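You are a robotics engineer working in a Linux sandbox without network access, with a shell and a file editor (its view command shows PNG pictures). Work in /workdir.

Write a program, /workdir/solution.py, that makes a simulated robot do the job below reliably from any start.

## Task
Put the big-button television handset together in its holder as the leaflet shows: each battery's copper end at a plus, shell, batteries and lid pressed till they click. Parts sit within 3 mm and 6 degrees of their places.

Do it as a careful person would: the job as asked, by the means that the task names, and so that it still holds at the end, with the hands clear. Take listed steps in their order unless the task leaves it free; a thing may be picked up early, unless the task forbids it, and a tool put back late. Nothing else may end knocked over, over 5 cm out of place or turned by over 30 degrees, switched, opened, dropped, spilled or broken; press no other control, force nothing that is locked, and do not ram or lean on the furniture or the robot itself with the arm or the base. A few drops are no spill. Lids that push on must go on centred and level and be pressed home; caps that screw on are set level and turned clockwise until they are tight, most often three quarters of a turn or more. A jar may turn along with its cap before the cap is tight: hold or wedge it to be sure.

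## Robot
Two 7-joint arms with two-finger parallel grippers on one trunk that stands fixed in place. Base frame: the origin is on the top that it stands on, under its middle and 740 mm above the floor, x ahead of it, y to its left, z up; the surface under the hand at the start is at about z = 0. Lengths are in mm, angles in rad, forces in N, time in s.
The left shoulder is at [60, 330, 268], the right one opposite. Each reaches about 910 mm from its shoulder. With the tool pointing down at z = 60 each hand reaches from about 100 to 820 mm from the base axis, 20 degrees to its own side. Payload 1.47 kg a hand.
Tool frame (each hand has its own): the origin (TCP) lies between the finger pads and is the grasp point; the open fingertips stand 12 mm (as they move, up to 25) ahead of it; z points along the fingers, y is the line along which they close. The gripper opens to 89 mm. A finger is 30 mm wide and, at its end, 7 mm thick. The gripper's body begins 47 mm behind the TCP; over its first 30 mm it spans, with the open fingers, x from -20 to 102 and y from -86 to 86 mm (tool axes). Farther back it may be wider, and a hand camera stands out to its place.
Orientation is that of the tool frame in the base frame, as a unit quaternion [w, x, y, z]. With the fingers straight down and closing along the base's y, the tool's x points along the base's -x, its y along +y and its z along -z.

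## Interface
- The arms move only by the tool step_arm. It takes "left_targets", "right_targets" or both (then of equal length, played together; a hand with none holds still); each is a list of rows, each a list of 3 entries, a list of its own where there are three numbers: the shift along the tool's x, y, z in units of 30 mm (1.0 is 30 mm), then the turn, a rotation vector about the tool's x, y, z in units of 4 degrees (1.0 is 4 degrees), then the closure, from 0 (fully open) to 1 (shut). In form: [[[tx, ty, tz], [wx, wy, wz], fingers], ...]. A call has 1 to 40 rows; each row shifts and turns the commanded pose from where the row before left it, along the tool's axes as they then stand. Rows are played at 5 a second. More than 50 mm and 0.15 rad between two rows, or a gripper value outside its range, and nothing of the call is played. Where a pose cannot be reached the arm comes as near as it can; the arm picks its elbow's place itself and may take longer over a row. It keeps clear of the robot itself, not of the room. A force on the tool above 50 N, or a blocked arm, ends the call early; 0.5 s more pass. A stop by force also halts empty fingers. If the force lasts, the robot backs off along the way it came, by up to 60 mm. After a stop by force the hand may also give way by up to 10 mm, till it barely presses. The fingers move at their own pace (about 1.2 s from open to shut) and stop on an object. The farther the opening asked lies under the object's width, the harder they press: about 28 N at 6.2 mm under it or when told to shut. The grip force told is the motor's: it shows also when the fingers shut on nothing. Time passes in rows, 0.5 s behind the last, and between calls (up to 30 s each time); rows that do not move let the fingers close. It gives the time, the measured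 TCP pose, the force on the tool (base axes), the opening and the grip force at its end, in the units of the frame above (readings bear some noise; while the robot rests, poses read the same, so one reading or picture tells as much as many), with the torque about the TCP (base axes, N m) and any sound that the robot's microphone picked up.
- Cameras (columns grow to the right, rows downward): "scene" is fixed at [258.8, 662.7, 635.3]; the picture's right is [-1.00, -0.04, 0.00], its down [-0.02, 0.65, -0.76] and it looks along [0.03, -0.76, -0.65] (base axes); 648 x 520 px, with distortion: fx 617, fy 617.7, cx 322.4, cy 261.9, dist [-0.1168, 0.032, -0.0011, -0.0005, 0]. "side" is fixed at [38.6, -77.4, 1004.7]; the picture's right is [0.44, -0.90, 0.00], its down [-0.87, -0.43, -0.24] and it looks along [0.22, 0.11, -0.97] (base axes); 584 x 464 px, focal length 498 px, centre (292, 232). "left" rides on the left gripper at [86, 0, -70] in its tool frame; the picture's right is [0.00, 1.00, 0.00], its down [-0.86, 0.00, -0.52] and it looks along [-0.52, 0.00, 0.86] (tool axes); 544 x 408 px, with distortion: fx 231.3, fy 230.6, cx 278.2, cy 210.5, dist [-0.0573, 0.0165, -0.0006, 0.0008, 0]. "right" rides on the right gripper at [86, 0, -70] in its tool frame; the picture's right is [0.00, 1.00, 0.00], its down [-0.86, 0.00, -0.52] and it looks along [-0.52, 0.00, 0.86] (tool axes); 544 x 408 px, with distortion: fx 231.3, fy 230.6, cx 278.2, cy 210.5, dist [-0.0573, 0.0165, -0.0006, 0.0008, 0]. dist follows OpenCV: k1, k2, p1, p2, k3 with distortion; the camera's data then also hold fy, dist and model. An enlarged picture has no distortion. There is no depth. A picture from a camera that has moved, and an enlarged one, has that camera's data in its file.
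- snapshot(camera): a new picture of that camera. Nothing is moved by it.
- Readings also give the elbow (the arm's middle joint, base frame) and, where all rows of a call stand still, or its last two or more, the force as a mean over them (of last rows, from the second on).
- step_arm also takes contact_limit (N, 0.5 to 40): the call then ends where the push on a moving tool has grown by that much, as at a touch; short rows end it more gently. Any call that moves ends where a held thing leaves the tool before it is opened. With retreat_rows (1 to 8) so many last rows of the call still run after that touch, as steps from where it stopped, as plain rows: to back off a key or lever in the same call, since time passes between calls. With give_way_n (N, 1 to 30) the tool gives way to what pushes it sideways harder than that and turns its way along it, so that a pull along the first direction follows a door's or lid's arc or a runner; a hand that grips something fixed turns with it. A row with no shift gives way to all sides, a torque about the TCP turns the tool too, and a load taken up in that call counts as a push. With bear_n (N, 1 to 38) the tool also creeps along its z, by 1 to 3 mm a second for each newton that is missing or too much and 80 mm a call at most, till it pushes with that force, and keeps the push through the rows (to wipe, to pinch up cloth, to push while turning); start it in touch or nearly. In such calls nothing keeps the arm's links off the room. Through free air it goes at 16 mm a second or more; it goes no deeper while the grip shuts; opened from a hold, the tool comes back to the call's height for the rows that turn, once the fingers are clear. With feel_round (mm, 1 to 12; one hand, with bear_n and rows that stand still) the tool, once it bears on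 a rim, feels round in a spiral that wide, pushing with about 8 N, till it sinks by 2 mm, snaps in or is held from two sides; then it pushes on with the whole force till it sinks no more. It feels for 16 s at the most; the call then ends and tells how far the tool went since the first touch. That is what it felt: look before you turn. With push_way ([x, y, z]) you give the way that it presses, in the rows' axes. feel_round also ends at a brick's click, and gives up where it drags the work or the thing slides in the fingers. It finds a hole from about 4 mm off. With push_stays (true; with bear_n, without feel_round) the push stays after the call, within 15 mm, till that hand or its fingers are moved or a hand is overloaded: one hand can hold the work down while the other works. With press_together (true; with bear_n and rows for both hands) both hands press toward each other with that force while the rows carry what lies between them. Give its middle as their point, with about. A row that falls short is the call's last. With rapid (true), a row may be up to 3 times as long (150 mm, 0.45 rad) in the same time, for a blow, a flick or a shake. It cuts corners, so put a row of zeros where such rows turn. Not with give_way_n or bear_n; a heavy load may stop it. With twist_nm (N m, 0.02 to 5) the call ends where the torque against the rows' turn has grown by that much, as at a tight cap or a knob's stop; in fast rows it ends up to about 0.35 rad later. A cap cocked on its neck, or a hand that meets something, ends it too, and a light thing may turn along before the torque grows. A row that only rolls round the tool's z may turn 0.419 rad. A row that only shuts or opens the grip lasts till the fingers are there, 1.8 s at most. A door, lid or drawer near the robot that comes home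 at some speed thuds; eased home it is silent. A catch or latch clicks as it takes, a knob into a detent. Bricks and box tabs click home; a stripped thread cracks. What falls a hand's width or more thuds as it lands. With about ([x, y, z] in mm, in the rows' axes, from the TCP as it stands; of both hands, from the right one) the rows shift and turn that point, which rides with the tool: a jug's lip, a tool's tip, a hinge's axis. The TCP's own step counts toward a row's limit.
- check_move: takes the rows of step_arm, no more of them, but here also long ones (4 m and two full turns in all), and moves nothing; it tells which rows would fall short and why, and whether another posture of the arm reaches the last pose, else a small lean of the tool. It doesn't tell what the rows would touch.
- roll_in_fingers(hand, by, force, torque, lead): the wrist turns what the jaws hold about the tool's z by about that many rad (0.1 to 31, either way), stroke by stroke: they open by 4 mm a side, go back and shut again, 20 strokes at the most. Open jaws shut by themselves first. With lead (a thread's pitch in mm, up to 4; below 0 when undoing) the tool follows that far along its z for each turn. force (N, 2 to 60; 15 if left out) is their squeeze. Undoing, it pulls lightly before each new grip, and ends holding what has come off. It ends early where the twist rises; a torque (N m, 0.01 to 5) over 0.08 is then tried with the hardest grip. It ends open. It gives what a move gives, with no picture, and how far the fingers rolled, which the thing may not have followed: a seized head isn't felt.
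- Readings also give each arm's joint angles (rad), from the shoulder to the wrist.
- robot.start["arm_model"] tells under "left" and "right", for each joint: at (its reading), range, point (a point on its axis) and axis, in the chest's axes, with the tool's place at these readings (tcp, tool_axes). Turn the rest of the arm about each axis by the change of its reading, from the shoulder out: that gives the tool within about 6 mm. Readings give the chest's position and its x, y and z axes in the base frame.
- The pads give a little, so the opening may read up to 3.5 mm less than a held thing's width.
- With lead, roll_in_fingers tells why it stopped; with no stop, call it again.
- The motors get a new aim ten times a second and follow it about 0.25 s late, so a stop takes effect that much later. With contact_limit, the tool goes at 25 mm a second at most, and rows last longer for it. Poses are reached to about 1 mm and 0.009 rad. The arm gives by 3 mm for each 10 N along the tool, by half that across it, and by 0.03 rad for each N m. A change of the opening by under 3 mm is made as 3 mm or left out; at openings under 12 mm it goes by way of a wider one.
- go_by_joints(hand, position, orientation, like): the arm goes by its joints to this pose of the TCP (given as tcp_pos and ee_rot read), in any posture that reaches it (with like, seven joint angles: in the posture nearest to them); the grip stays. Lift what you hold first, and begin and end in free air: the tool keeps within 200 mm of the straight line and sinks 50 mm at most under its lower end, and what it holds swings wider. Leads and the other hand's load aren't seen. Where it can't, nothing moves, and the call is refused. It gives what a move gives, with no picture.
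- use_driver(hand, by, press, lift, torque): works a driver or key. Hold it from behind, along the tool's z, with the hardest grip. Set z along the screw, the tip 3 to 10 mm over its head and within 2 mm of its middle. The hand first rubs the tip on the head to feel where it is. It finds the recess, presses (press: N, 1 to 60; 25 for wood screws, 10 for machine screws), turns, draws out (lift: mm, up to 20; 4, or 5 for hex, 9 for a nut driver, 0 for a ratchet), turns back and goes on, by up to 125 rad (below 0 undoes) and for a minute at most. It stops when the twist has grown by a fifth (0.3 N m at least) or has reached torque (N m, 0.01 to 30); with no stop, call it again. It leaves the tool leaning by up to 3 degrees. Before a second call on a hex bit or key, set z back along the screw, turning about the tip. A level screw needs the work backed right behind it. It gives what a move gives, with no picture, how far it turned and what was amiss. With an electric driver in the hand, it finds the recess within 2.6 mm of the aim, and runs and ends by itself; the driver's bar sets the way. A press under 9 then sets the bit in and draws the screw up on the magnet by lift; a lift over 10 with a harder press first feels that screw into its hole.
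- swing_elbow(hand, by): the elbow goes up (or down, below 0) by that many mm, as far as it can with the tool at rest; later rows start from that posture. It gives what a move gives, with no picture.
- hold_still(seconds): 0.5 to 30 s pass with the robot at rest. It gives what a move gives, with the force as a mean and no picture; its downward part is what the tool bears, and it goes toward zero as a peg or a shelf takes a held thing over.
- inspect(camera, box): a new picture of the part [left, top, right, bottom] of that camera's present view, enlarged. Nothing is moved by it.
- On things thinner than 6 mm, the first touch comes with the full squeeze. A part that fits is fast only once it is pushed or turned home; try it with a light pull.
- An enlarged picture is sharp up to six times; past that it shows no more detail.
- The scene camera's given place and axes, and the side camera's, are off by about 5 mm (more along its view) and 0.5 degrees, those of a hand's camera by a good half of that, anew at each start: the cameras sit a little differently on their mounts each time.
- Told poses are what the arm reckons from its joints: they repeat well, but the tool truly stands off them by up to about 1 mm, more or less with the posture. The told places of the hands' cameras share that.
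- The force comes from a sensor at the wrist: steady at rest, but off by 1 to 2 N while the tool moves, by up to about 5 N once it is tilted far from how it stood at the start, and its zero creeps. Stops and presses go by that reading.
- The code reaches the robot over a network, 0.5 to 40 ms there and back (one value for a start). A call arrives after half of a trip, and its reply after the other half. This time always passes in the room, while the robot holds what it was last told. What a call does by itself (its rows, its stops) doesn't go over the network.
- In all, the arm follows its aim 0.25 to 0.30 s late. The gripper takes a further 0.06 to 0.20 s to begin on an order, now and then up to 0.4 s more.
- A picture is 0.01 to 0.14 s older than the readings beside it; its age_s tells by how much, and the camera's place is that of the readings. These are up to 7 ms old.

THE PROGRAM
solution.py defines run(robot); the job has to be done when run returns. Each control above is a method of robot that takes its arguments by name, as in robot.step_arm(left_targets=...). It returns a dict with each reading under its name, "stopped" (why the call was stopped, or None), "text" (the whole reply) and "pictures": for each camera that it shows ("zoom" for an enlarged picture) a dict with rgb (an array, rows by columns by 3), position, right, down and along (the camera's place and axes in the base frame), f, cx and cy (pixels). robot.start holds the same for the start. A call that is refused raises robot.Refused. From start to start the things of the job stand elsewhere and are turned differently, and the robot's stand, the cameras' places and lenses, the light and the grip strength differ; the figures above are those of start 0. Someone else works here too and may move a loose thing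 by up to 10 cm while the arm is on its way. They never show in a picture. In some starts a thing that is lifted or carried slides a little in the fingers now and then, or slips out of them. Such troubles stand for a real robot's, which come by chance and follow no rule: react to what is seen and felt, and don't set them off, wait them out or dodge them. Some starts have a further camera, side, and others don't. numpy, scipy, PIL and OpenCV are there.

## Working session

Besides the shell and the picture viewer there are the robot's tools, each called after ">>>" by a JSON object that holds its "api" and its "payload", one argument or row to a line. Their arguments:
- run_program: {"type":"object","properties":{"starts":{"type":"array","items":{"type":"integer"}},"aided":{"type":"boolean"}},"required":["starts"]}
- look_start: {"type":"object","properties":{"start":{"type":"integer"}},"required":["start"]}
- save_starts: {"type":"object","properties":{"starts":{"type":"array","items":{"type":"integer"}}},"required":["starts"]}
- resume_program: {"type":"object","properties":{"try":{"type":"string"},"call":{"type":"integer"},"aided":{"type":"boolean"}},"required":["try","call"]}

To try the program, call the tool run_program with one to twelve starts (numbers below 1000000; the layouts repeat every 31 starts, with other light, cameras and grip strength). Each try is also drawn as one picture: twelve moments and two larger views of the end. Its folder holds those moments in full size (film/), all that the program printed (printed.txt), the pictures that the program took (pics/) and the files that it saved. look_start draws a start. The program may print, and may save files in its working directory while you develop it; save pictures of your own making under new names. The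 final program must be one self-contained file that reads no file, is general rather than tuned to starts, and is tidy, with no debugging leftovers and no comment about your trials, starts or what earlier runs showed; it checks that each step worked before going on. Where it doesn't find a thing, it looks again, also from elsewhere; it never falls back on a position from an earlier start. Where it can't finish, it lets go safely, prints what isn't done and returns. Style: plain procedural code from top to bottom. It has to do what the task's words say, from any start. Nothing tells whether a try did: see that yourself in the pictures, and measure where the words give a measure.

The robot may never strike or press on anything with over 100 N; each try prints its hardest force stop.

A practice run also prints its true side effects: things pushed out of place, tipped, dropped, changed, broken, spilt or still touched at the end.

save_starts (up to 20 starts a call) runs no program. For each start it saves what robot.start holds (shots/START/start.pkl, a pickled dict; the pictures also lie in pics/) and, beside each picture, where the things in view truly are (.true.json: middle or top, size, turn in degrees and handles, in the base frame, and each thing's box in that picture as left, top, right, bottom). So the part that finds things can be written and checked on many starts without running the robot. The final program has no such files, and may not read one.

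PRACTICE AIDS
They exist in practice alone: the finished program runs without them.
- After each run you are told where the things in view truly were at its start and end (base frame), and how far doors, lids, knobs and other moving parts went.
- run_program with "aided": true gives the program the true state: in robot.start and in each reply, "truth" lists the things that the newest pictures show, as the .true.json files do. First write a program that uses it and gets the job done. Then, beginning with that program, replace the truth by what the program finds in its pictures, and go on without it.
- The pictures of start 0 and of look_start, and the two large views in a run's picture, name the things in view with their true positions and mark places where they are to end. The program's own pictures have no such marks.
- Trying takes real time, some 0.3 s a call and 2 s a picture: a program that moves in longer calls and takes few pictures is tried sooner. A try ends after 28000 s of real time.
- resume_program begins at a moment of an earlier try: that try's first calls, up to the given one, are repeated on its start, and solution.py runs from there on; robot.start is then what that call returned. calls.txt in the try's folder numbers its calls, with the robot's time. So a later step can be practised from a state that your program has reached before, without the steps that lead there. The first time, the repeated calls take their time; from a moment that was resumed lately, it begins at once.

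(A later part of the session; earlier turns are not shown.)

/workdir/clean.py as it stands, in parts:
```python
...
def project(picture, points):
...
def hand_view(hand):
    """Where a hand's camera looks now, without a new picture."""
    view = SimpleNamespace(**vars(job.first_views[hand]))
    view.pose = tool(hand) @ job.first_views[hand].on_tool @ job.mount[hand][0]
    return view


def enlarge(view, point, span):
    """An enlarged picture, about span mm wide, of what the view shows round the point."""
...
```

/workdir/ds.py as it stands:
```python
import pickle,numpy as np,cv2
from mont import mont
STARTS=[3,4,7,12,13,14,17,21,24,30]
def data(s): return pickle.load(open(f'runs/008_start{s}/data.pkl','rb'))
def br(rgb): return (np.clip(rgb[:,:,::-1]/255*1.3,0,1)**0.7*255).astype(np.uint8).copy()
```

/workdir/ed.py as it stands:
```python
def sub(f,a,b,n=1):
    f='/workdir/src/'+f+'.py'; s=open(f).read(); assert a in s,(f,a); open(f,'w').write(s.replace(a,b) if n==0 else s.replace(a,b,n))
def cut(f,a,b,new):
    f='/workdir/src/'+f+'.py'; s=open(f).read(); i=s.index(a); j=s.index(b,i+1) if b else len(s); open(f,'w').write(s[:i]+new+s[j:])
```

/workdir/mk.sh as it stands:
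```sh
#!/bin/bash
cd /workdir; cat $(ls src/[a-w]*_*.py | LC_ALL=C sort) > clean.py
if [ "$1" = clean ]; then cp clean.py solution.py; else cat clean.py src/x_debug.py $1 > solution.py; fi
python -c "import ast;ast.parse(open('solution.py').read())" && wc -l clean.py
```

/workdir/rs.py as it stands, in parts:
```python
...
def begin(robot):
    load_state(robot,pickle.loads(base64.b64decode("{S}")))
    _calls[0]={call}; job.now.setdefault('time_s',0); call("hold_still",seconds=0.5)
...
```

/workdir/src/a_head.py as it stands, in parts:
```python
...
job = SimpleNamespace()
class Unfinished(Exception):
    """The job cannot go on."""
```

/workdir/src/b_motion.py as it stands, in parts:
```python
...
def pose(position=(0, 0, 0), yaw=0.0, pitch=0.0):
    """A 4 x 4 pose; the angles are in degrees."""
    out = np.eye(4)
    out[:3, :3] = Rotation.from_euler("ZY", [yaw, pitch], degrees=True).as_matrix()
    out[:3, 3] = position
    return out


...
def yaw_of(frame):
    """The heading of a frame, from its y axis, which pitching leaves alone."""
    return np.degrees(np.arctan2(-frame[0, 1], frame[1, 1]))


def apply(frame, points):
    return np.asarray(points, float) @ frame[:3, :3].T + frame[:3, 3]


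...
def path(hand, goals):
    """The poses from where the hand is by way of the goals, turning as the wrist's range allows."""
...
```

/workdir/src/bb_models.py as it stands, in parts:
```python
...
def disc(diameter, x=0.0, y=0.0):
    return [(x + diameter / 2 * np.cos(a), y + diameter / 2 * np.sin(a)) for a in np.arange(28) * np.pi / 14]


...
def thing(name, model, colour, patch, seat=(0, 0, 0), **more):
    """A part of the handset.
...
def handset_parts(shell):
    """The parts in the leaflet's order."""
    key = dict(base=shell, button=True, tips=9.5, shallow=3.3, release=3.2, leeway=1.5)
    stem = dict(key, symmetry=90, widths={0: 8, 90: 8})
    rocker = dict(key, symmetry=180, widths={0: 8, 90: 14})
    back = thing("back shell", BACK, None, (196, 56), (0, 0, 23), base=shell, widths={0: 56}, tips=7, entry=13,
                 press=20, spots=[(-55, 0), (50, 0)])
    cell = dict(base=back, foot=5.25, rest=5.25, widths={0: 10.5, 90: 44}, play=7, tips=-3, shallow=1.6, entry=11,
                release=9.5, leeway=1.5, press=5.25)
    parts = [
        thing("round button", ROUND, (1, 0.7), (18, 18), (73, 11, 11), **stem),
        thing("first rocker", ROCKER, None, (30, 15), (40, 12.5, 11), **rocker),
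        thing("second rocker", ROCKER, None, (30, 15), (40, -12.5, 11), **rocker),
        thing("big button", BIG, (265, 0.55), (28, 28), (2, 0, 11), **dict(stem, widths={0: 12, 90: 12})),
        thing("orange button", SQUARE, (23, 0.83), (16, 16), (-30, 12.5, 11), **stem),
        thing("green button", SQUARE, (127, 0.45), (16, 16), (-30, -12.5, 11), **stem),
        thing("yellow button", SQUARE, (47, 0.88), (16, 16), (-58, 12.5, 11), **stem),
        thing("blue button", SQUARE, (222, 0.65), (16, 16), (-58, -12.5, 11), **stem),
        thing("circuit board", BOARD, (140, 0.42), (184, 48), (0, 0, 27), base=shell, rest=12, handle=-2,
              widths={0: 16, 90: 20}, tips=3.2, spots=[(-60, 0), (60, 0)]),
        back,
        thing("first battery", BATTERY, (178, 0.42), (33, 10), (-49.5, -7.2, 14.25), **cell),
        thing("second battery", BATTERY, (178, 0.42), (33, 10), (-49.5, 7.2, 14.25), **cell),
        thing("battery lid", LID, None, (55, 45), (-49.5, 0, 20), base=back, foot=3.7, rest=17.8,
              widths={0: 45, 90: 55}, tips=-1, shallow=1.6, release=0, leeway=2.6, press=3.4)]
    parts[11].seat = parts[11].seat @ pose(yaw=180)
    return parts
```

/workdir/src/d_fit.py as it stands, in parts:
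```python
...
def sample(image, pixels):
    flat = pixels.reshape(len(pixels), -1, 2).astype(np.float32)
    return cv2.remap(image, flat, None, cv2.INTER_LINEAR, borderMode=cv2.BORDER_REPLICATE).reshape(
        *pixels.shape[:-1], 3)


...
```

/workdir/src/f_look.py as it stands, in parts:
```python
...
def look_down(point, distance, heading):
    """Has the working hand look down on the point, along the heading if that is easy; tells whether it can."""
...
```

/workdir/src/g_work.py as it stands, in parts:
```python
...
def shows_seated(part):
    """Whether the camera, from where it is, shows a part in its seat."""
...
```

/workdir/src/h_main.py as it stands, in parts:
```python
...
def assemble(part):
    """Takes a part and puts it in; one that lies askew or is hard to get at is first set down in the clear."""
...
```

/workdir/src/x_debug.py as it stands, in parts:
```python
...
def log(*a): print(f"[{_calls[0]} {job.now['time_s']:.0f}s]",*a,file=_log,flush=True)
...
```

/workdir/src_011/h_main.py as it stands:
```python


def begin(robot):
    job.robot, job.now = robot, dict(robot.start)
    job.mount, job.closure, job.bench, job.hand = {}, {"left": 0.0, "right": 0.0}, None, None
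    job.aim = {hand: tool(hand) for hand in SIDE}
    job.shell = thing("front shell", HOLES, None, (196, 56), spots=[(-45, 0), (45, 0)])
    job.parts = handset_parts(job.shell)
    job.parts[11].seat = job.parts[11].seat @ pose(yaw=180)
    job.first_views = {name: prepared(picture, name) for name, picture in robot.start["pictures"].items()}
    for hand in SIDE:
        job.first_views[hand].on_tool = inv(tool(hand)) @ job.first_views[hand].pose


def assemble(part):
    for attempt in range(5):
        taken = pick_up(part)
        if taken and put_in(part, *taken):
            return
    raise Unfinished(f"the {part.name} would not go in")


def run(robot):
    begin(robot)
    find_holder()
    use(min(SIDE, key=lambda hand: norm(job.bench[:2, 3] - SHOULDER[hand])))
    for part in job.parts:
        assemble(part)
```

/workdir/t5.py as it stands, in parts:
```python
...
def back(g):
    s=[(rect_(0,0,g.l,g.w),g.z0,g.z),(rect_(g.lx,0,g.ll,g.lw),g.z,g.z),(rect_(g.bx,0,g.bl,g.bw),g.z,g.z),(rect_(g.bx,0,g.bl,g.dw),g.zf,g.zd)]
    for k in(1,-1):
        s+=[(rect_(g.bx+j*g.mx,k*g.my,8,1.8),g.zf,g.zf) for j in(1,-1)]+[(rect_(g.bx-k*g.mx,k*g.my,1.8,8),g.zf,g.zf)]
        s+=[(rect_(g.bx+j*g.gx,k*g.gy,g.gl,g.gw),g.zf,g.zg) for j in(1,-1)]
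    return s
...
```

```bash
cd /workdir && cat src/h_main.py src/x_debug.py
```

```text
# ---------------------------------------------------------------- the job

def begin(robot):
    job.robot, job.now = robot, dict(robot.start)
    job.mount, job.closure, job.bench, job.hand, job.clicks = {}, {"left": 0.0, "right": 0.0}, None, None, 0
    job.leaflet_end, job.load = -300, None
    job.aim = {hand: tool(hand) for hand in SIDE}
    job.shell = thing("front shell", HOLES, None, (196, 56), spots=[(-45, 0), (45, 0)])
    job.parts = handset_parts(job.shell)
    job.back = job.parts[9]
    job.first_views = {name: prepared(picture, name) for name, picture in robot.start["pictures"].items()}
    for hand in SIDE:
        job.first_views[hand].on_tool = inv(tool(hand)) @ job.first_views[hand].pose


def assemble(part):
    """Takes a part and puts it in; one that lies askew or is hard to get at is first set down in the clear."""
    for _ in range(14):
        if part.place is None:
            look_for(part)
        if part.button and part.place[2, 2] < 0.6:
            turn_over(part)
        elif not pick_up(part):
            continue
        elif part.trail or any(part.slant):
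            set_down(part)
        elif put_in(part):
            part.seated = True
            return
    raise Unfinished(f"the {part.name} would not go in")


def withdraw():
    """Sets down what is held and takes the hand clear."""
    if job.load:
        set_down(job.load)
    if job.hand:
        park(job.hand)


def run(robot):
    begin(robot)
    try:
        find_holder()
        calibrate_hands()
        for part in job.parts:
            if not part.seated:
                assemble(part)
        print("The handset is put together.")
    except (Unfinished, robot.Refused) as trouble:
        print(f"Stopped: {trouble}. Not fitted:", ", ".join(part.name for part in job.parts if not part.seated))
    withdraw()

# ======== development only
import pickle,time,sys,copy
np.set_printoptions(precision=2,suppress=True,linewidth=170)
_log=open('log.txt','w'); _n=[0]; _calls=[0]
def log(*a): print(f"[{_calls[0]} {job.now['time_s']:.0f}s]",*a,file=_log,flush=True)
def fs(f):
    return f"({f[0,3]:.2f},{f[1,3]:.2f},{f[2,3]:.2f} y{yaw_of(f):.2f} t{np.degrees(np.arcsin(f[2,0])):.1f},{np.degrees(np.arcsin(f[2,1])):.1f})"
def fb(f): return fs(f if job.bench is None else inv(job.bench)@f)
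_fit=fit; _quiet=[False]
def _show(who,pictures,model,frame,f,sh,extra=None):
    _n[0]+=1
    name=next((k for k,v in globals().items() if v is model),'shell')
    log(f'fit#{_n[0]}',who,name,f'{sh:.2f}',fb(f),'d',fs(inv(frame)@f))
    ims=[]
    for p in pictures:
        im=(np.clip(p.rgb[:,:,::-1]/255*1.3,0,1)**0.7*255).astype(np.uint8).copy()
        pts=visible_edges(p,model,f)[0]
        for u in project(p,apply(f,pts)): cv2.circle(im,tuple(np.round(u*4).astype(int).tolist()),3,(0,255,255),-1,cv2.LINE_AA,2)
        ims.append(im)
    if extra is not None: pickle.dump(([{**{k:v for k,v in vars(p).items() if k not in('smooth','rgb')},'png':cv2.imencode('.png',p.rgb)[1]} for p in pictures],name,model,frame,extra,f,job.bench,tool(job.hand or 'left')),open(f'fit{_n[0]:03d}.pkl','wb'))
    cv2.imwrite(f'fit{_n[0]:03d}.jpg',np.hstack(ims))
def fit(pictures,model,frame,freedom,reach=1.5):
    f,sh=_fit(pictures,model,frame,freedom,reach)
    if not _quiet[0]: _show(sys._getframe(1).f_code.co_name,pictures,model,frame,f,sh,(freedom,reach) if SAVE else None)
    return f,sh
_match=match
def match(pictures,part,frame,turns,span):
    _quiet[0]=True; f,sh=_match(pictures,part,frame,turns,span); _quiet[0]=False
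    _show(sys._getframe(1).f_code.co_name.replace('<genexpr>','identify')+'*'*bool(part.trail),pictures,part.model,frame,f,sh,(part.name,list(turns),span,job.back.seated) if part.trail or SAVE else None)
    return f,sh
class _Robot:
    def __init__(s,r): s.r=r; s.start=r.start; s.Refused=r.Refused
    def __getattr__(s,k):
        def f(**a):
            r=getattr(s.r,k)(**a); _calls[0]+=1
            if k not in('inspect','snapshot','check_move'):
                h=a.get('hand') or ('left' if 'left_targets' in a else 'right' if 'right_targets' in a else job.hand); job.now.update(r)
                o={x:y for x,y in a.items() if 'targets' not in x}
                ex={x:y for x,y in r.items() if not x.startswith(('left','right','chest','head','stop')) and x not in('text','pictures','time_s','stopped','truth')}
                fr=sys._getframe(1); names=[]
                while fr and len(names)<5: names.append(fr.f_code.co_name); fr=fr.f_back
                log(k[:4],h[0],'/'.join(n for n in names if n not in('call','play','w'))[:24],len(a.get(h+'_targets',[])),fb(tool(h)),'F',np.round(r[h+'_force'],1),'o',r[h+'_opening'],"J%.1f,%.1f,%.1f"%tuple(r[h+'_joint angles'][:3]),o or '',(r['stopped'] or '').split('; the comm')[0],str(ex or '').replace('\n',' '))
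            return r
        return f
def _wrap(name):
    g=globals()[name]
    def w(*a,**k):
        if name=='pick_up' and not a[0].tipping: save_state()
        r=g(*a,**k)
        if name=='go' and not r: log('GO FAILED',a[0],fb(a[1]),'at',fb(tool(a[0])),np.round(job.now[a[0]+'_joint angles'],2))
        if name=='calibrate' and a[0] in job.mount: m=job.mount[a[0]]; log('mount',m[0][:3,3],np.degrees(turn_of(m[0])),round(m[1],4),'bench',fs(job.bench))
        if name=='plan': log('==== plan',a[0].name,job.hand,a[0].turn,a[0].slant,'TIP' if a[0].tipping else 'TRAIL' if a[0].trail else '',fb(a[0].place))
        if name in('locate','grasp','sits_well','lower_in','shows_seated') and not r:
            log('!!!! FAILED',name,a[0].name); say(name[:4],a[0])
        if name=='go' and not r and not QUIET: print(_calls[0],'go',str(job.now['stopped']).split('): ')[-1][4:16],end='; ')
        if name=='set_down': say('tip' if a[0].tipping else 'down',a[0])
        return r
    globals()[name]=w
def save_state():
    fv={k:{a:(b if a not in('rgb','smooth') else b.shape) for a,b in vars(v).items()} for k,v in job.first_views.items()}
    pickle.dump(dict(mount=job.mount,closure=job.closure,aim=job.aim,bench=job.bench,hand=job.hand,le=job.leaflet_end,fv=fv,parts=[{k:getattr(p,k) for k in('place','seated','seat','trail','failed','way')} for p in [job.shell]+job.parts]),open(f'state{_calls[0]:04d}.pkl','wb'))
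def load_state(robot,S):
    job.robot,job.now=robot,dict(robot.start)
    job.shell=thing("front shell", HOLES, None, (196, 56), spots=[(-45, 0), (45, 0)]); job.parts=handset_parts(job.shell)
    job.back=job.parts[9]; job.clicks=0; job.load=None; job.leaflet_end=S.get('le',-300)
    for k in('mount','closure','aim','bench','hand'): setattr(job,k,S[k])
    job.first_views={k:SimpleNamespace(**{**v,'rgb':np.zeros(v['rgb'],np.uint8)}) for k,v in S['fv'].items()}
    for p,d in zip([job.shell]+job.parts,S['parts']): vars(p).update(d)
SAVE=False; QUIET=False
def say(what,part): print(what,end=' ') if QUIET else print(_calls[0],what,part.name.replace(' button',''),end='; ')
for _k in('go','calibrate','plan','pick_up','locate','grasp','sits_well','lower_in','shows_seated','set_down'): _wrap(_k)
_run=run
def run(robot): _run(_Robot(robot))
```

```bash
cd /workdir && ./mk.sh && cat lib.py && rm -f v/a.png && python t17.py 11/100 11/36 11/223 14/124 14/214 14/353 15/30 15/364 15/714 16/41 16/80 16/267 16/285 11/174 14/33 15/356 14/890 14/926 15/770 15/807 16/340 14/161 15/76 15/420
```

```text
1163 clean.py
import glob,os
_src=''.join(open(f).read() for f in sorted(glob.glob('/workdir/src/[a-w]*_*.py')))
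open('/tmp/_lib.py','w').write(_src)
exec(compile(_src,'/tmp/_lib.py','exec'))
job.mount={}; job.bench=None; job.closure={'left':0.,'right':0.}; job.hand=None
from ds import *
def up(p,toolpose=None,opening=88.7,mount=None):
    """upgrade a dataset picture"""
    q=SimpleNamespace(**vars(p)); q.smooth=cv2.GaussianBlur(q.rgb.astype(np.float32),(0,0),1.0)
    q.grain=1.5+1.5*np.median(norm(q.smooth[2:]-q.smooth[:-2],axis=2)); q.in_front=[]
    if toolpose is not None:
        x,y,z,w=Rotation.from_matrix(toolpose[:3,:3]).as_quat()
        job.now={q.camera+'_opening':opening,q.camera+'_ee_rot':[w,x,y,z],q.camera+'_tcp_pos':toolpose[:3,3]}
        q.in_front=in_front(q.camera)
    if mount is not None: q.pose=q.pose@mount[0]; q.focal=q.focal*mount[1]
    return q
def drawfit(p,model,frame,im=None,crop=None,z=2):
    im=cv2.resize(br(p.rgb),None,fx=z,fy=z,interpolation=cv2.INTER_CUBIC) if im is None else im
    pts,_,_=visible_edges(p,model,frame)
    for u in (project(p,apply(frame,pts))+.5)*z-.5: cv2.circle(im,tuple(np.round(u*4).astype(int).tolist()),4,(0,255,255),-1,cv2.LINE_AA,2)
    if crop:
        c=(project(p,frame[:3,3]+[0,0,7])*z).astype(int); r=int(crop/pixel_size(p,frame)*z/2)
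        im=cv2.getRectSubPix(im,(2*r,2*r),(float(c[0]),float(c[1])))
    return im
np.set_printoptions(precision=2,suppress=True,linewidth=170)
import json
def loadpic(f,camera,mount=(np.eye(4),1.)):
    j=json.load(open(f+'.json')); j['rgb']=cv2.imread(f+'.png')[:,:,::-1].copy()
    job.mount={'x':mount}; p=prepared(j,'x'); p.camera=camera; return p
def crop(p,frame,mm,size=600,pt=(0,0,7)):
    c=project(p,apply(frame,pt)); r=mm/pixel_size(p,frame)/2; z=size/2/r
    A=np.array([[z,0,size/2-z*c[0]],[0,z,size/2-z*c[1]]]); return A
def overlay(p,model,frame,mm,size=600,pt=(0,0,7),gain=2.0):
    A=crop(p,frame,mm,size,pt); im=cv2.warpAffine((np.clip(p.rgb[:,:,::-1]/255*gain,0,1)**0.7*255).astype(np.uint8),A,(size,size),flags=cv2.INTER_CUBIC)
    for u in project(p,apply(frame,visible_edges(p,model,frame)[0])): cv2.circle(im,tuple(np.round((A@[*u,1])*4).astype(int).tolist()),5,(0,255,255),-1,cv2.LINE_AA,2)
    return im
11/100 round button 0.80 (-63.8,80.1,6.6 y-62 tilt68) 3.1s
11/36 round button 0.81 (-63.7,79.7,7.1 y-129 tilt69) 2.9s
11/223 orange button 0.82 (-54.0,79.5,6.6 y74 tilt68) 2.7s
14/124 first rocker 0.69 (-33.7,75.9,5.5 y-150 tilt71) 4.7s
14/214 orange button 0.85 (-174.3,27.4,17.5 y-67 tilt179) 2.9s
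14/353 green button 0.77 (-41.8,-180.5,12.9 y-96 tilt127) 2.5s
15/30 round button 0.54 (-16.6,50.0,0.3 y-146 tilt5) 3.3s
15/364 orange button 0.90 (-91.1,80.3,11.8 y-129 tilt118) 2.9s
15/714 blue button 0.85 (-107.7,43.7,7.0 y-4 tilt75) 3.1s
16/41 round button 0.87 (-174.7,54.6,16.1 y39 tilt180) 3.0s
16/80 round button 0.82 (-175.9,53.1,12.7 y-120 tilt169) 2.9s
16/267 yellow button 0.66 (-135.0,-10.7,6.4 y-116 tilt68) 2.8s
16/285 yellow button 0.81 (-134.5,-10.9,6.1 y-116 tilt69) 2.8s
11/174 big button 0.80 (-77.9,-17.4,25.8 y103 tilt51) 3.4s
14/33 round button 0.72 (-78.1,5.1,20.6 y-152 tilt39) 3.0s
15/356 big button 0.68 (-93.4,-0.3,28.7 y-151 tilt40) 3.4s
14/890 circuit board 0.93 (19.0,50.0,17.4 y12 tilt25) 7.0s
14/926 back shell 0.95 (6.6,-79.3,18.2 y94 tilt11) 5.2s
15/770 circuit board 0.91 (2.2,61.9,16.6 y2 tilt27) 7.2s
15/807 back shell 0.89 (44.6,-60.7,11.6 y-0 tilt24) 4.6s
16/340 circuit board 0.94 (3.5,72.9,7.8 y2 tilt18) 6.9s
14/161 first rocker 0.46 (-20.2,40.9,1.3 y172 tilt41) 2.9s
15/76 first rocker 0.44 (175.5,60.3,20.9 y-93 tilt24) 4.3s
15/420 orange button 0.36 (-102.9,52.5,22.8 y121 tilt28) 1.0s
```

View /workdir/v/a.png

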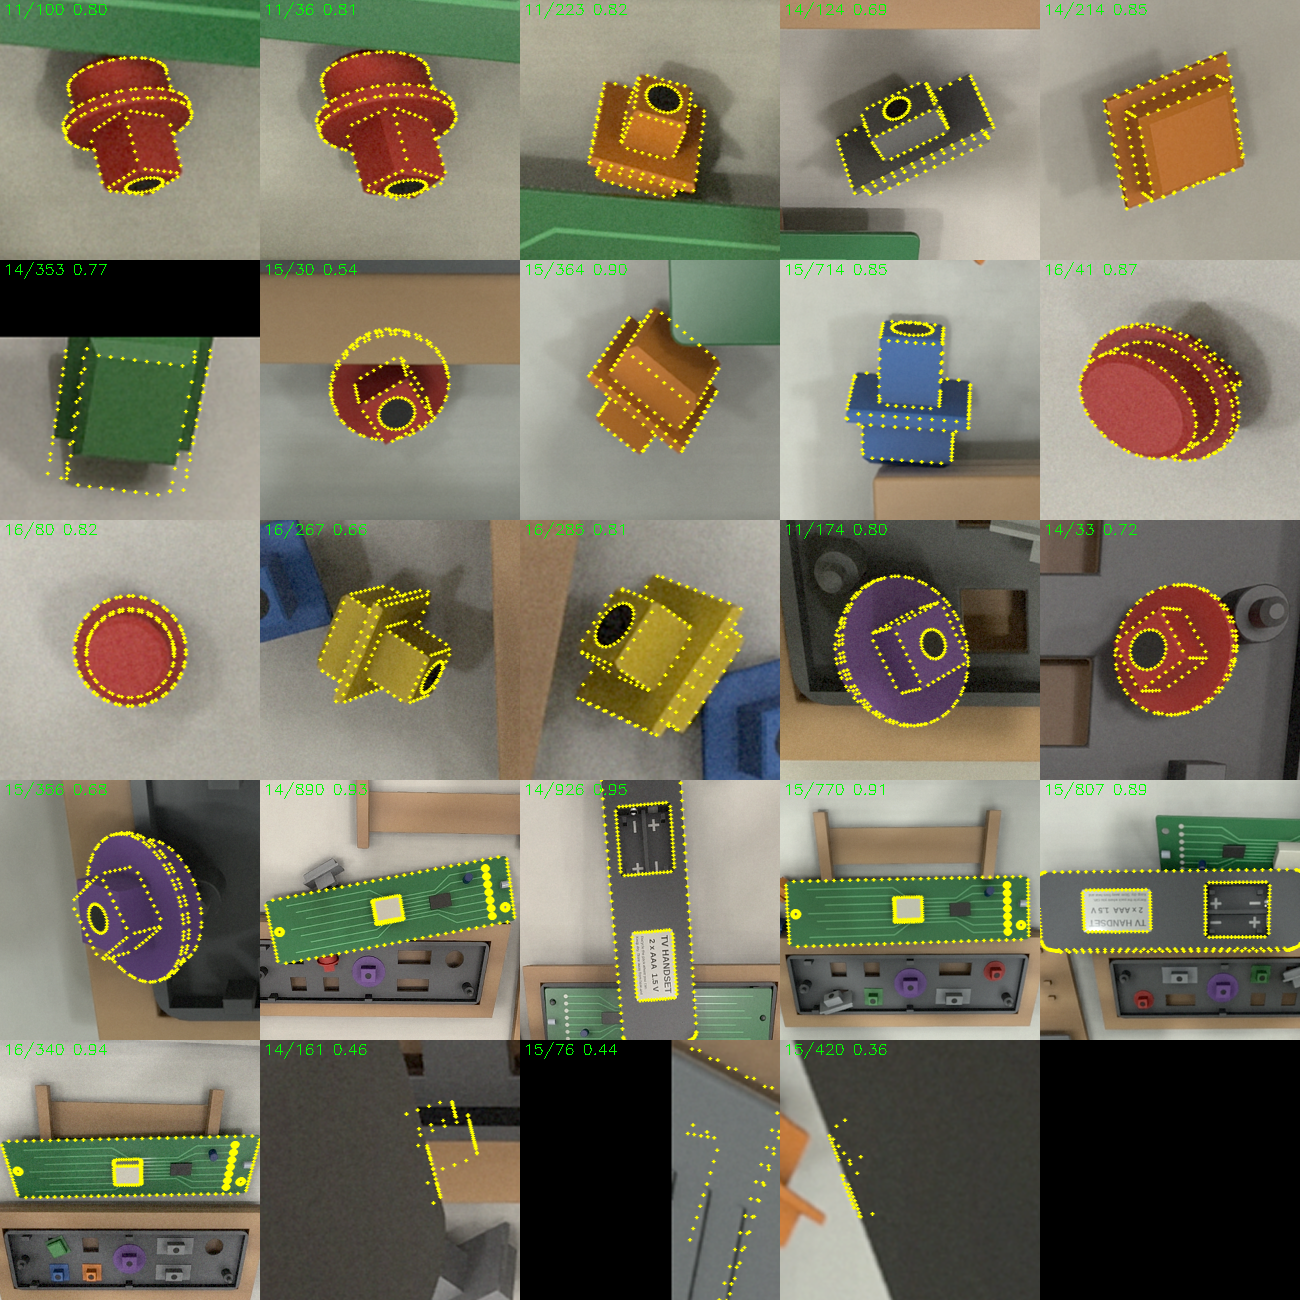

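```bash
cd /workdir && cat ed.py && cat > /tmp/e.py <<'EOF'
import sys; sys.path.insert(0,'/workdir')
from ed import *
sub('bb_models','''    parts[11].seat = parts[11].seat @ pose(yaw=180)
    return parts
''','')
sub('bb_models','''    parts = [
        thing("round''','''    return [
        thing("round''')
cut('h_main','def withdraw():','def withdraw():','') if 0 else None
sub('h_main','''def withdraw():''','''def fit_buttons(buttons):
    """Puts the buttons in, then looks them all over, since putting in one may have nudged another."""
    for _ in range(3):
        for part in buttons:
            if not part.seated:
                assemble(part)
        doubtful = buttons
        for heading in (90, 0, 45):
            if look_down(apply(job.bench, (0, 0, 25)), 190, yaw_of(job.bench) + heading):
                doubtful = [part for part in doubtful if not shows_seated(part)]
            if not doubtful:
                return
        for part in doubtful:
            part.seated = False
    raise Unfinished("the buttons do not stay in their places")


def plus_ahead(picture, seat):
    """How much brighter the cross stroke of a plus shows at a battery seat's +x end than at the other, -1 to 1."""
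    strokes = [[(end * x, y, -5.25) for y in (-3, -2, 2, 3)] for end in (1, -1) for x in np.linspace(13.5, 16.5, 9)]
    ahead, behind = sample(picture.smooth, project(picture, apply(seat, strokes))).mean((1, 2)).reshape(2, -1).max(1)
    return (ahead - behind) / (ahead + behind)


def read_marks(batteries):
    """Turns each battery's seat so that the copper end comes to lie at the plus that is printed in the bay."""
    bay = apply(job.back.place, (-49.5, 0, 9))
    for heading in (90, 0, 45):
        if look_down(bay, 150, yaw_of(job.bench) + heading):
            picture = enlarge(hand_view(job.hand), bay, 80)
            readings = [plus_ahead(picture, job.back.place @ part.seat) for part in batteries]
            if min(np.abs(readings)) > 0.1:
                for part, reading in zip(batteries, readings):
                    part.seat = part.seat @ pose(yaw=180 * (reading < 0))
                return
    raise Unfinished("the plus marks could not be read")


def withdraw():''')
sub('h_main','''    begin(robot)
    try:''','''    begin(robot)
    *buttons, board, back, first_battery, second_battery, lid = job.parts
    try:''')
sub('h_main','''        for part in job.parts:
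            if not part.seated:
                assemble(part)
        print(''','''        fit_buttons(buttons)
        assemble(board)
        assemble(back)
        read_marks([first_battery, second_battery])
        assemble(first_battery)
        assemble(second_battery)
        assemble(lid)
        print(''')
sub('x_debug','''_run=run''','''_pa=plus_ahead
def plus_ahead(p,s):
    r=_pa(p,s); log('plus',r); cv2.imwrite('plus.jpg',p.rgb[:,:,::-1]); return r
_run=run''')
EOF
python /tmp/e.py && ./mk.sh && cat rs.py && cat ins.py && ls runs | tail -8
```

```text
def sub(f,a,b,n=1):
    f='/workdir/src/'+f+'.py'; s=open(f).read(); assert a in s,(f,a); open(f,'w').write(s.replace(a,b) if n==0 else s.replace(a,b,n))
def cut(f,a,b,new):
    f='/workdir/src/'+f+'.py'; s=open(f).read(); i=s.index(a); j=s.index(b,i+1) if b else len(s); open(f,'w').write(s[:i]+new+s[j:])
1204 clean.py
"""rs.py RUN CALL [body.py]: build a solution that resumes from a saved state"""
import sys,base64,subprocess,glob
run,call=sys.argv[1],int(sys.argv[2])
S=base64.b64encode(open(f'runs/{run}/state{call:04d}.pkl','rb').read()).decode()
body=open(sys.argv[3]).read() if len(sys.argv)>3 else ''
open('/tmp/extra.py','w').write(f'''
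import base64
def begin(robot):
    load_state(robot,pickle.loads(base64.b64decode("{S}")))
    _calls[0]={call}; job.now.setdefault('time_s',0); call("hold_still",seconds=0.5)
def find_holder(): pass
def calibrate_hands(): pass
'''+body)
subprocess.run(['./mk.sh','/tmp/extra.py'])
import sys,re
for run in sys.argv[1:]:
    out=[];cur=None
    for l in open(f'runs/{run}/log.txt'):
        if '==== plan' in l:
            m=re.search(r'plan (.*) (left|right) (\d+)',l); cur=[m[1].split()[0][:4]+m[2][0]+m[3]]; out.append(cur)
        elif cur is None: continue
        elif 'feel_round' in l: cur.append('FEEL'+('' if 'it sank' in l else '?'))
        elif 'fit#' in l and 'sits_well' in l:
            m=re.search(r'sits_well \w+ ([\d.]+).* d \(([-\d.]+),([-\d.]+)',l); cur.append(f'h{float(m[2]):.1f},{float(m[3]):.1f}')
        elif 'fit#' in l and 'measure_base' in l:
            m=re.search(r'measure_base \w+ ([\d.]+).* d \(([-\d.]+),([-\d.]+)',l); cur.append(f'b{m[1][1:]}')
        elif 'fit#' in l and 'shows_seated' in l:
            m=re.search(r'shows_seated \w+ ([\d.]+).* d \(([-\d.]+),([-\d.]+),([-\d.]+) y([-\d.]+)',l); cur.append(f'p{float(m[2]):.1f},{float(m[3]):.1f},{float(m[5]):.0f}d')
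        elif 'snap' in l: cur.append('snap'+(re.search(r"bear_n': (\d+)",l) or [0,''])[1])
    print(run,' | '.join(' '.join(c) for c in out))
016_start9
017_start14
017_start25
017_start26
018_start11
018_start14
018_start15
018_start16
```

```bash
cd /workdir && nproc && cat > drop_b.py <<'EOF'
exec("")
EOF
cp drop.py drop_b.py && cat >> drop_b.py <<'EOF'
for _k in ('circuit board','back shell','first battery','second battery','battery lid'): DROPS.pop(_k)
EOF
cp drop.py drop_o.py && cat >> drop_o.py <<'EOF'
DROPS={k:v for k,v in DROPS.items() if k in ('circuit board','back shell','first battery','second battery','battery lid')}
EOF
./mk.sh drop_b.py
```

```text
2
1204 clean.py
```

>>> {"api": "run_program", "payload": {
  "starts": [11,15]
}}

```text
start 11: the program crashed; ended at 75 s after 74 calls; force stops 0; side effects: none; picture: runs/019_start11/film.png
truly, at the start (base frame, mm): round button middle [368.0, 218.0, 8.0], turned 91.0 degrees; rocker button middle [240.0, 249.0, 8.0], turned 108.0 degrees; rocker button middle [434.0, 287.0, 8.0], turned 23.0 degrees; big round button middle [267.0, 187.0, 8.0], turned -65.0 degrees; square button middle [439.0, 220.0, 8.0], turned 68.0 degrees; square button middle [333.0, 205.0, 8.0], turned -25.0 degrees; square button middle [207.0, 178.0, 8.0], turned 85.0 degrees; square button middle [351.0, 146.0, 8.0], turned 57.0 degrees; circuit board middle [408.0, 38.0, 17.0], turned -95.0 degrees; handset back shell middle [160.0, 40.0, 10.0], turned -68.0 degrees; copper-ended battery middle [174.0, -127.0, 5.0], turned 167.0 degrees; copper-ended battery middle [290.0, -175.0, 13.0], turned -90.0 degrees; battery lid middle [355.0, -175.0, 18.0], turned -90.0 degrees; handset leaflet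 middle [572.0, -4.0, 133.0], turned -90.0 degrees; ribbed rest middle [408.0, 38.0, 6.0], turned -95.0 degrees; router middle [524.0, -288.0, 80.0], turned -90.0 degrees
truly, at the end (base frame, mm): round button middle [374.0, 17.0, 9.0], turned -26.0 degrees; rocker button middle [240.0, 249.0, 8.0], turned 108.0 degrees; rocker button middle [434.0, 287.0, 8.0], turned 23.0 degrees; big round button middle [267.0, 187.0, 8.0], turned -65.0 degrees; square button middle [439.0, 220.0, 8.0], turned 68.0 degrees; square button middle [333.0, 205.0, 8.0], turned -25.0 degrees; square button middle [207.0, 178.0, 8.0], turned 85.0 degrees; square button middle [351.0, 146.0, 8.0], turned 57.0 degrees; circuit board middle [409.0, 38.0, 17.0], turned -95.0 degrees; handset back shell middle [160.0, 40.0, 10.0], turned -68.0 degrees; copper-ended battery middle [174.0, -127.0, 5.0], turned 167.0 degrees; copper-ended battery middle [290.0, -175.0, 13.0], turned -90.0 degrees; battery lid middle [355.0, -175.0, 18.0], turned -90.0 degrees; handset front shell middle [305.0, 10.0, 24.0], turned -90.0 degrees; battery rest middle [305.0, -175.0, 9.0], turned -90.0 degrees; handset leaflet middle [572.0, -4.0, 133.0], turned -90.0 degrees
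| roubut 63: down show Traceback (most recent call last):
  File "<frozen runpy>", line 203, in _run_module_as_main
  File "<frozen runpy>", line 88, in _run_code
  File "solution.py", line 1281, in run
    def run(robot): _run(_Robot(robot))
                    ~~~~^^^^^^^^^^^^^^^
  File "solution.py", line 1194, in run
    fit_buttons(buttons)
    ~~~~~~~~~~~^^^^^^^^^
  File "solution.py", line 1147, in fit_buttons
    assemble(part)
    ~~~~~~~~^^^^^^
  File "solution.py", line 1302, in assemble
    _assemble(part)
    ~~~~~~~~~^^^^^^
  File "solution.py", line 1131, in assemble
    turn_over(part)
    ~~~~~~~~~^^^^^^
  File "solution.py", line 1018, in turn_over
    stand_in = copy(part)
TypeError: 'module' object is not callable. Did you mean: 'copy.copy(...)'?

start 15: the program crashed; ended at 154 s after 108 calls; force stops 0; side effects: none; picture: runs/019_start15/film.png
truly, at the start (base frame, mm): round button middle [453.0, 210.0, 8.0], turned -82.0 degrees; rocker button middle [281.0, 255.0, 8.0], turned 1.0 degrees; rocker button middle [408.0, 272.0, 8.0], turned 21.0 degrees; big round button middle [353.0, 216.0, 8.0], turned -88.0 degrees; square button middle [473.0, 305.0, 8.0], turned -155.0 degrees; square button middle [218.0, 141.0, 8.0], turned 144.0 degrees; square button middle [252.0, 183.0, 8.0], turned 11.0 degrees; square button middle [395.0, 216.0, 8.0], turned -154.0 degrees; circuit board middle [460.0, 60.0, 17.0], turned -90.0 degrees; handset back shell middle [171.0, -66.0, 10.0], turned -82.0 degrees; copper-ended battery middle [255.0, -57.0, 5.0], turned -119.0 degrees; copper-ended battery middle [362.0, -188.0, 5.0], turned -88.0 degrees; battery lid middle [426.0, -114.0, 18.0], turned -89.0 degrees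; handset front shell middle [355.0, 60.0, 24.0], turned -90.0 degrees; battery rest middle [376.0, -115.0, 9.0], turned -89.0 degrees; handset leaflet middle [601.0, 142.0, 133.0], turned -89.0 degrees
truly, at the end (base frame, mm): round button middle [366.0, -13.0, 19.0], turned -88.0 degrees; rocker button middle [281.0, 255.0, 8.0], turned 1.0 degrees; rocker button middle [353.0, 65.0, 23.0], turned 105.0 degrees; big round button middle [353.0, 216.0, 8.0], turned -88.0 degrees; square button middle [473.0, 305.0, 8.0], turned -155.0 degrees; square button middle [218.0, 141.0, 8.0], turned 144.0 degrees; square button middle [252.0, 183.0, 8.0], turned 11.0 degrees; square button middle [395.0, 216.0, 8.0], turned -154.0 degrees; circuit board middle [460.0, 60.0, 17.0], turned -90.0 degrees; handset back shell middle [171.0, -66.0, 10.0], turned -82.0 degrees; copper-ended battery middle [255.0, -57.0, 5.0], turned -119.0 degrees; copper-ended battery middle [362.0, -188.0, 5.0], turned -88.0 degrees; battery lid middle [426.0, -114.0, 18.0], turned -89.0 degrees; handset front shell middle [355.0, 60.0, 24.0], turned -90.0 degrees; ribbed rest middle [460.0, 60.0, 6.0], turned -90.0 degrees; battery rest middle [376.0, -115.0, 9.0], turned -89.0 degrees
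| roubut 59: down show | firroc 88: down show Traceback (most recent call last):
  File "<frozen runpy>", line 203, in _run_module_as_main
  File "<frozen runpy>", line 88, in _run_code
  File "solution.py", line 1281, in run
    def run(robot): _run(_Robot(robot))
                    ~~~~^^^^^^^^^^^^^^^
  File "solution.py", line 1194, in run
    fit_buttons(buttons)
    ~~~~~~~~~~~^^^^^^^^^
  File "solution.py", line 1147, in fit_buttons
    assemble(part)
    ~~~~~~~~^^^^^^
  File "solution.py", line 1302, in assemble
    _assemble(part)
    ~~~~~~~~~^^^^^^
  File "solution.py", line 1131, in assemble
    turn_over(part)
    ~~~~~~~~~^^^^^^
  File "solution.py", line 1018, in turn_over
    stand_in = copy(part)
TypeError: 'module' object is not callable. Did you mean: 'copy.copy(...)'?
```

```bash
cd /workdir && cat > /tmp/e.py <<'EOF'
import sys; sys.path.insert(0,'/workdir')
from ed import *
sub('x_debug','import pickle,time,sys,copy','import pickle,time,sys')
sub('c_camera','view = SimpleNamespace(**vars(job.first_views[hand]))','view = copy(job.first_views[hand])')
EOF
python /tmp/e.py; ./mk.sh drop_b.py
```

```text
1204 clean.py
```

>>> {"api": "run_program", "payload": {
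  "starts": [11,15]
}}

```text
start 11: the program ran to its end; ended at 569 s after 291 calls; force stops 0; side effects: none; picture: runs/020_start11/film.png
truly, at the start (base frame, mm): round button middle [368.0, 218.0, 8.0], turned 91.0 degrees; rocker button middle [240.0, 249.0, 8.0], turned 108.0 degrees; rocker button middle [434.0, 287.0, 8.0], turned 23.0 degrees; big round button middle [267.0, 187.0, 8.0], turned -65.0 degrees; square button middle [439.0, 220.0, 8.0], turned 68.0 degrees; square button middle [333.0, 205.0, 8.0], turned -25.0 degrees; square button middle [207.0, 178.0, 8.0], turned 85.0 degrees; square button middle [351.0, 146.0, 8.0], turned 57.0 degrees; circuit board middle [408.0, 38.0, 17.0], turned -95.0 degrees; handset back shell middle [160.0, 40.0, 10.0], turned -68.0 degrees; copper-ended battery middle [174.0, -127.0, 5.0], turned 167.0 degrees; copper-ended battery middle [290.0, -175.0, 13.0], turned -90.0 degrees; battery lid middle [355.0, -175.0, 18.0], turned -90.0 degrees; handset leaflet middle [572.0, -4.0, 133.0], turned -90.0 degrees; ribbed rest middle [408.0, 38.0, 6.0], turned -95.0 degrees; router middle [524.0, -288.0, 80.0], turned -90.0 degrees
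truly, at the end (base frame, mm): round button middle [316.0, -63.0, 19.0], turned 88.0 degrees; rocker button middle [317.0, -30.0, 19.0], turned 90.0 degrees; rocker button middle [375.0, 37.0, 8.0], turned 114.0 degrees; big round button middle [267.0, 187.0, 8.0], turned -65.0 degrees; square button middle [439.0, 220.0, 8.0], turned 68.0 degrees; square button middle [333.0, 205.0, 8.0], turned -25.0 degrees; square button middle [207.0, 178.0, 8.0], turned 85.0 degrees; square button middle [351.0, 146.0, 8.0], turned 57.0 degrees; circuit board middle [412.0, 38.0, 17.0], turned -95.0 degrees; handset back shell middle [160.0, 40.0, 10.0], turned -68.0 degrees; copper-ended battery middle [174.0, -127.0, 5.0], turned 167.0 degrees; copper-ended battery middle [290.0, -175.0, 13.0], turned -90.0 degrees; battery lid middle [355.0, -175.0, 18.0], turned -90.0 degrees; video lead middle [244.0, -355.0, 3.0]; video plug middle [358.0, -407.0, 6.0], turned -90.0 degrees; network plug middle [360.0, -473.0, 7.0], turned -90.0 degrees
| roubut 66: down show down | firroc 110: down show down loca | secroc 158: down show gras gras gras gras gras gras gras gras Stopped: the second rocker would not go in. Not fitted: second rocker, big button, orange button, green button, yellow button, blue button, circuit board, back shell, first battery, second battery, battery lid

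start 15: the program ran to its end; ended at 570 s after 242 calls; force stops 0; side effects: none; picture: runs/020_start15/film.png
truly, at the start (base frame, mm): round button middle [453.0, 210.0, 8.0], turned -82.0 degrees; rocker button middle [281.0, 255.0, 8.0], turned 1.0 degrees; rocker button middle [408.0, 272.0, 8.0], turned 21.0 degrees; big round button middle [353.0, 216.0, 8.0], turned -88.0 degrees; square button middle [473.0, 305.0, 8.0], turned -155.0 degrees; square button middle [218.0, 141.0, 8.0], turned 144.0 degrees; square button middle [252.0, 183.0, 8.0], turned 11.0 degrees; square button middle [395.0, 216.0, 8.0], turned -154.0 degrees; circuit board middle [460.0, 60.0, 17.0], turned -90.0 degrees; handset back shell middle [171.0, -66.0, 10.0], turned -82.0 degrees; copper-ended battery middle [255.0, -57.0, 5.0], turned -119.0 degrees; copper-ended battery middle [362.0, -188.0, 5.0], turned -88.0 degrees; battery lid middle [426.0, -114.0, 18.0], turned -89.0 degrees; handset front shell middle [355.0, 60.0, 24.0], turned -90.0 degrees; battery rest middle [376.0, -115.0, 9.0], turned -89.0 degrees; handset leaflet middle [601.0, 142.0, 133.0], turned -89.0 degrees
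truly, at the end (base frame, mm): round button middle [366.0, -14.0, 19.0], turned -89.0 degrees; rocker button middle [349.0, 113.0, 24.0], turned -58.0 degrees; rocker button middle [408.0, 272.0, 8.0], turned 21.0 degrees; big round button middle [353.0, 216.0, 8.0], turned -88.0 degrees; square button middle [473.0, 305.0, 8.0], turned -155.0 degrees; square button middle [218.0, 141.0, 8.0], turned 144.0 degrees; square button middle [252.0, 183.0, 8.0], turned 11.0 degrees; square button middle [395.0, 216.0, 8.0], turned -154.0 degrees; circuit board middle [460.0, 60.0, 17.0], turned -90.0 degrees; handset back shell middle [171.0, -66.0, 10.0], turned -82.0 degrees; copper-ended battery middle [255.0, -57.0, 5.0], turned -119.0 degrees; copper-ended battery middle [362.0, -188.0, 5.0], turned -88.0 degrees; battery lid middle [426.0, -114.0, 18.0], turned -89.0 degrees
| roubut 62: down show tip tip tip | firroc 156: down show Stopped: the first rocker was not found. Not fitted: first rocker, second rocker, big button, orange button, green button, yellow button, blue button, circuit board, back shell, first battery, second battery, battery lid
```

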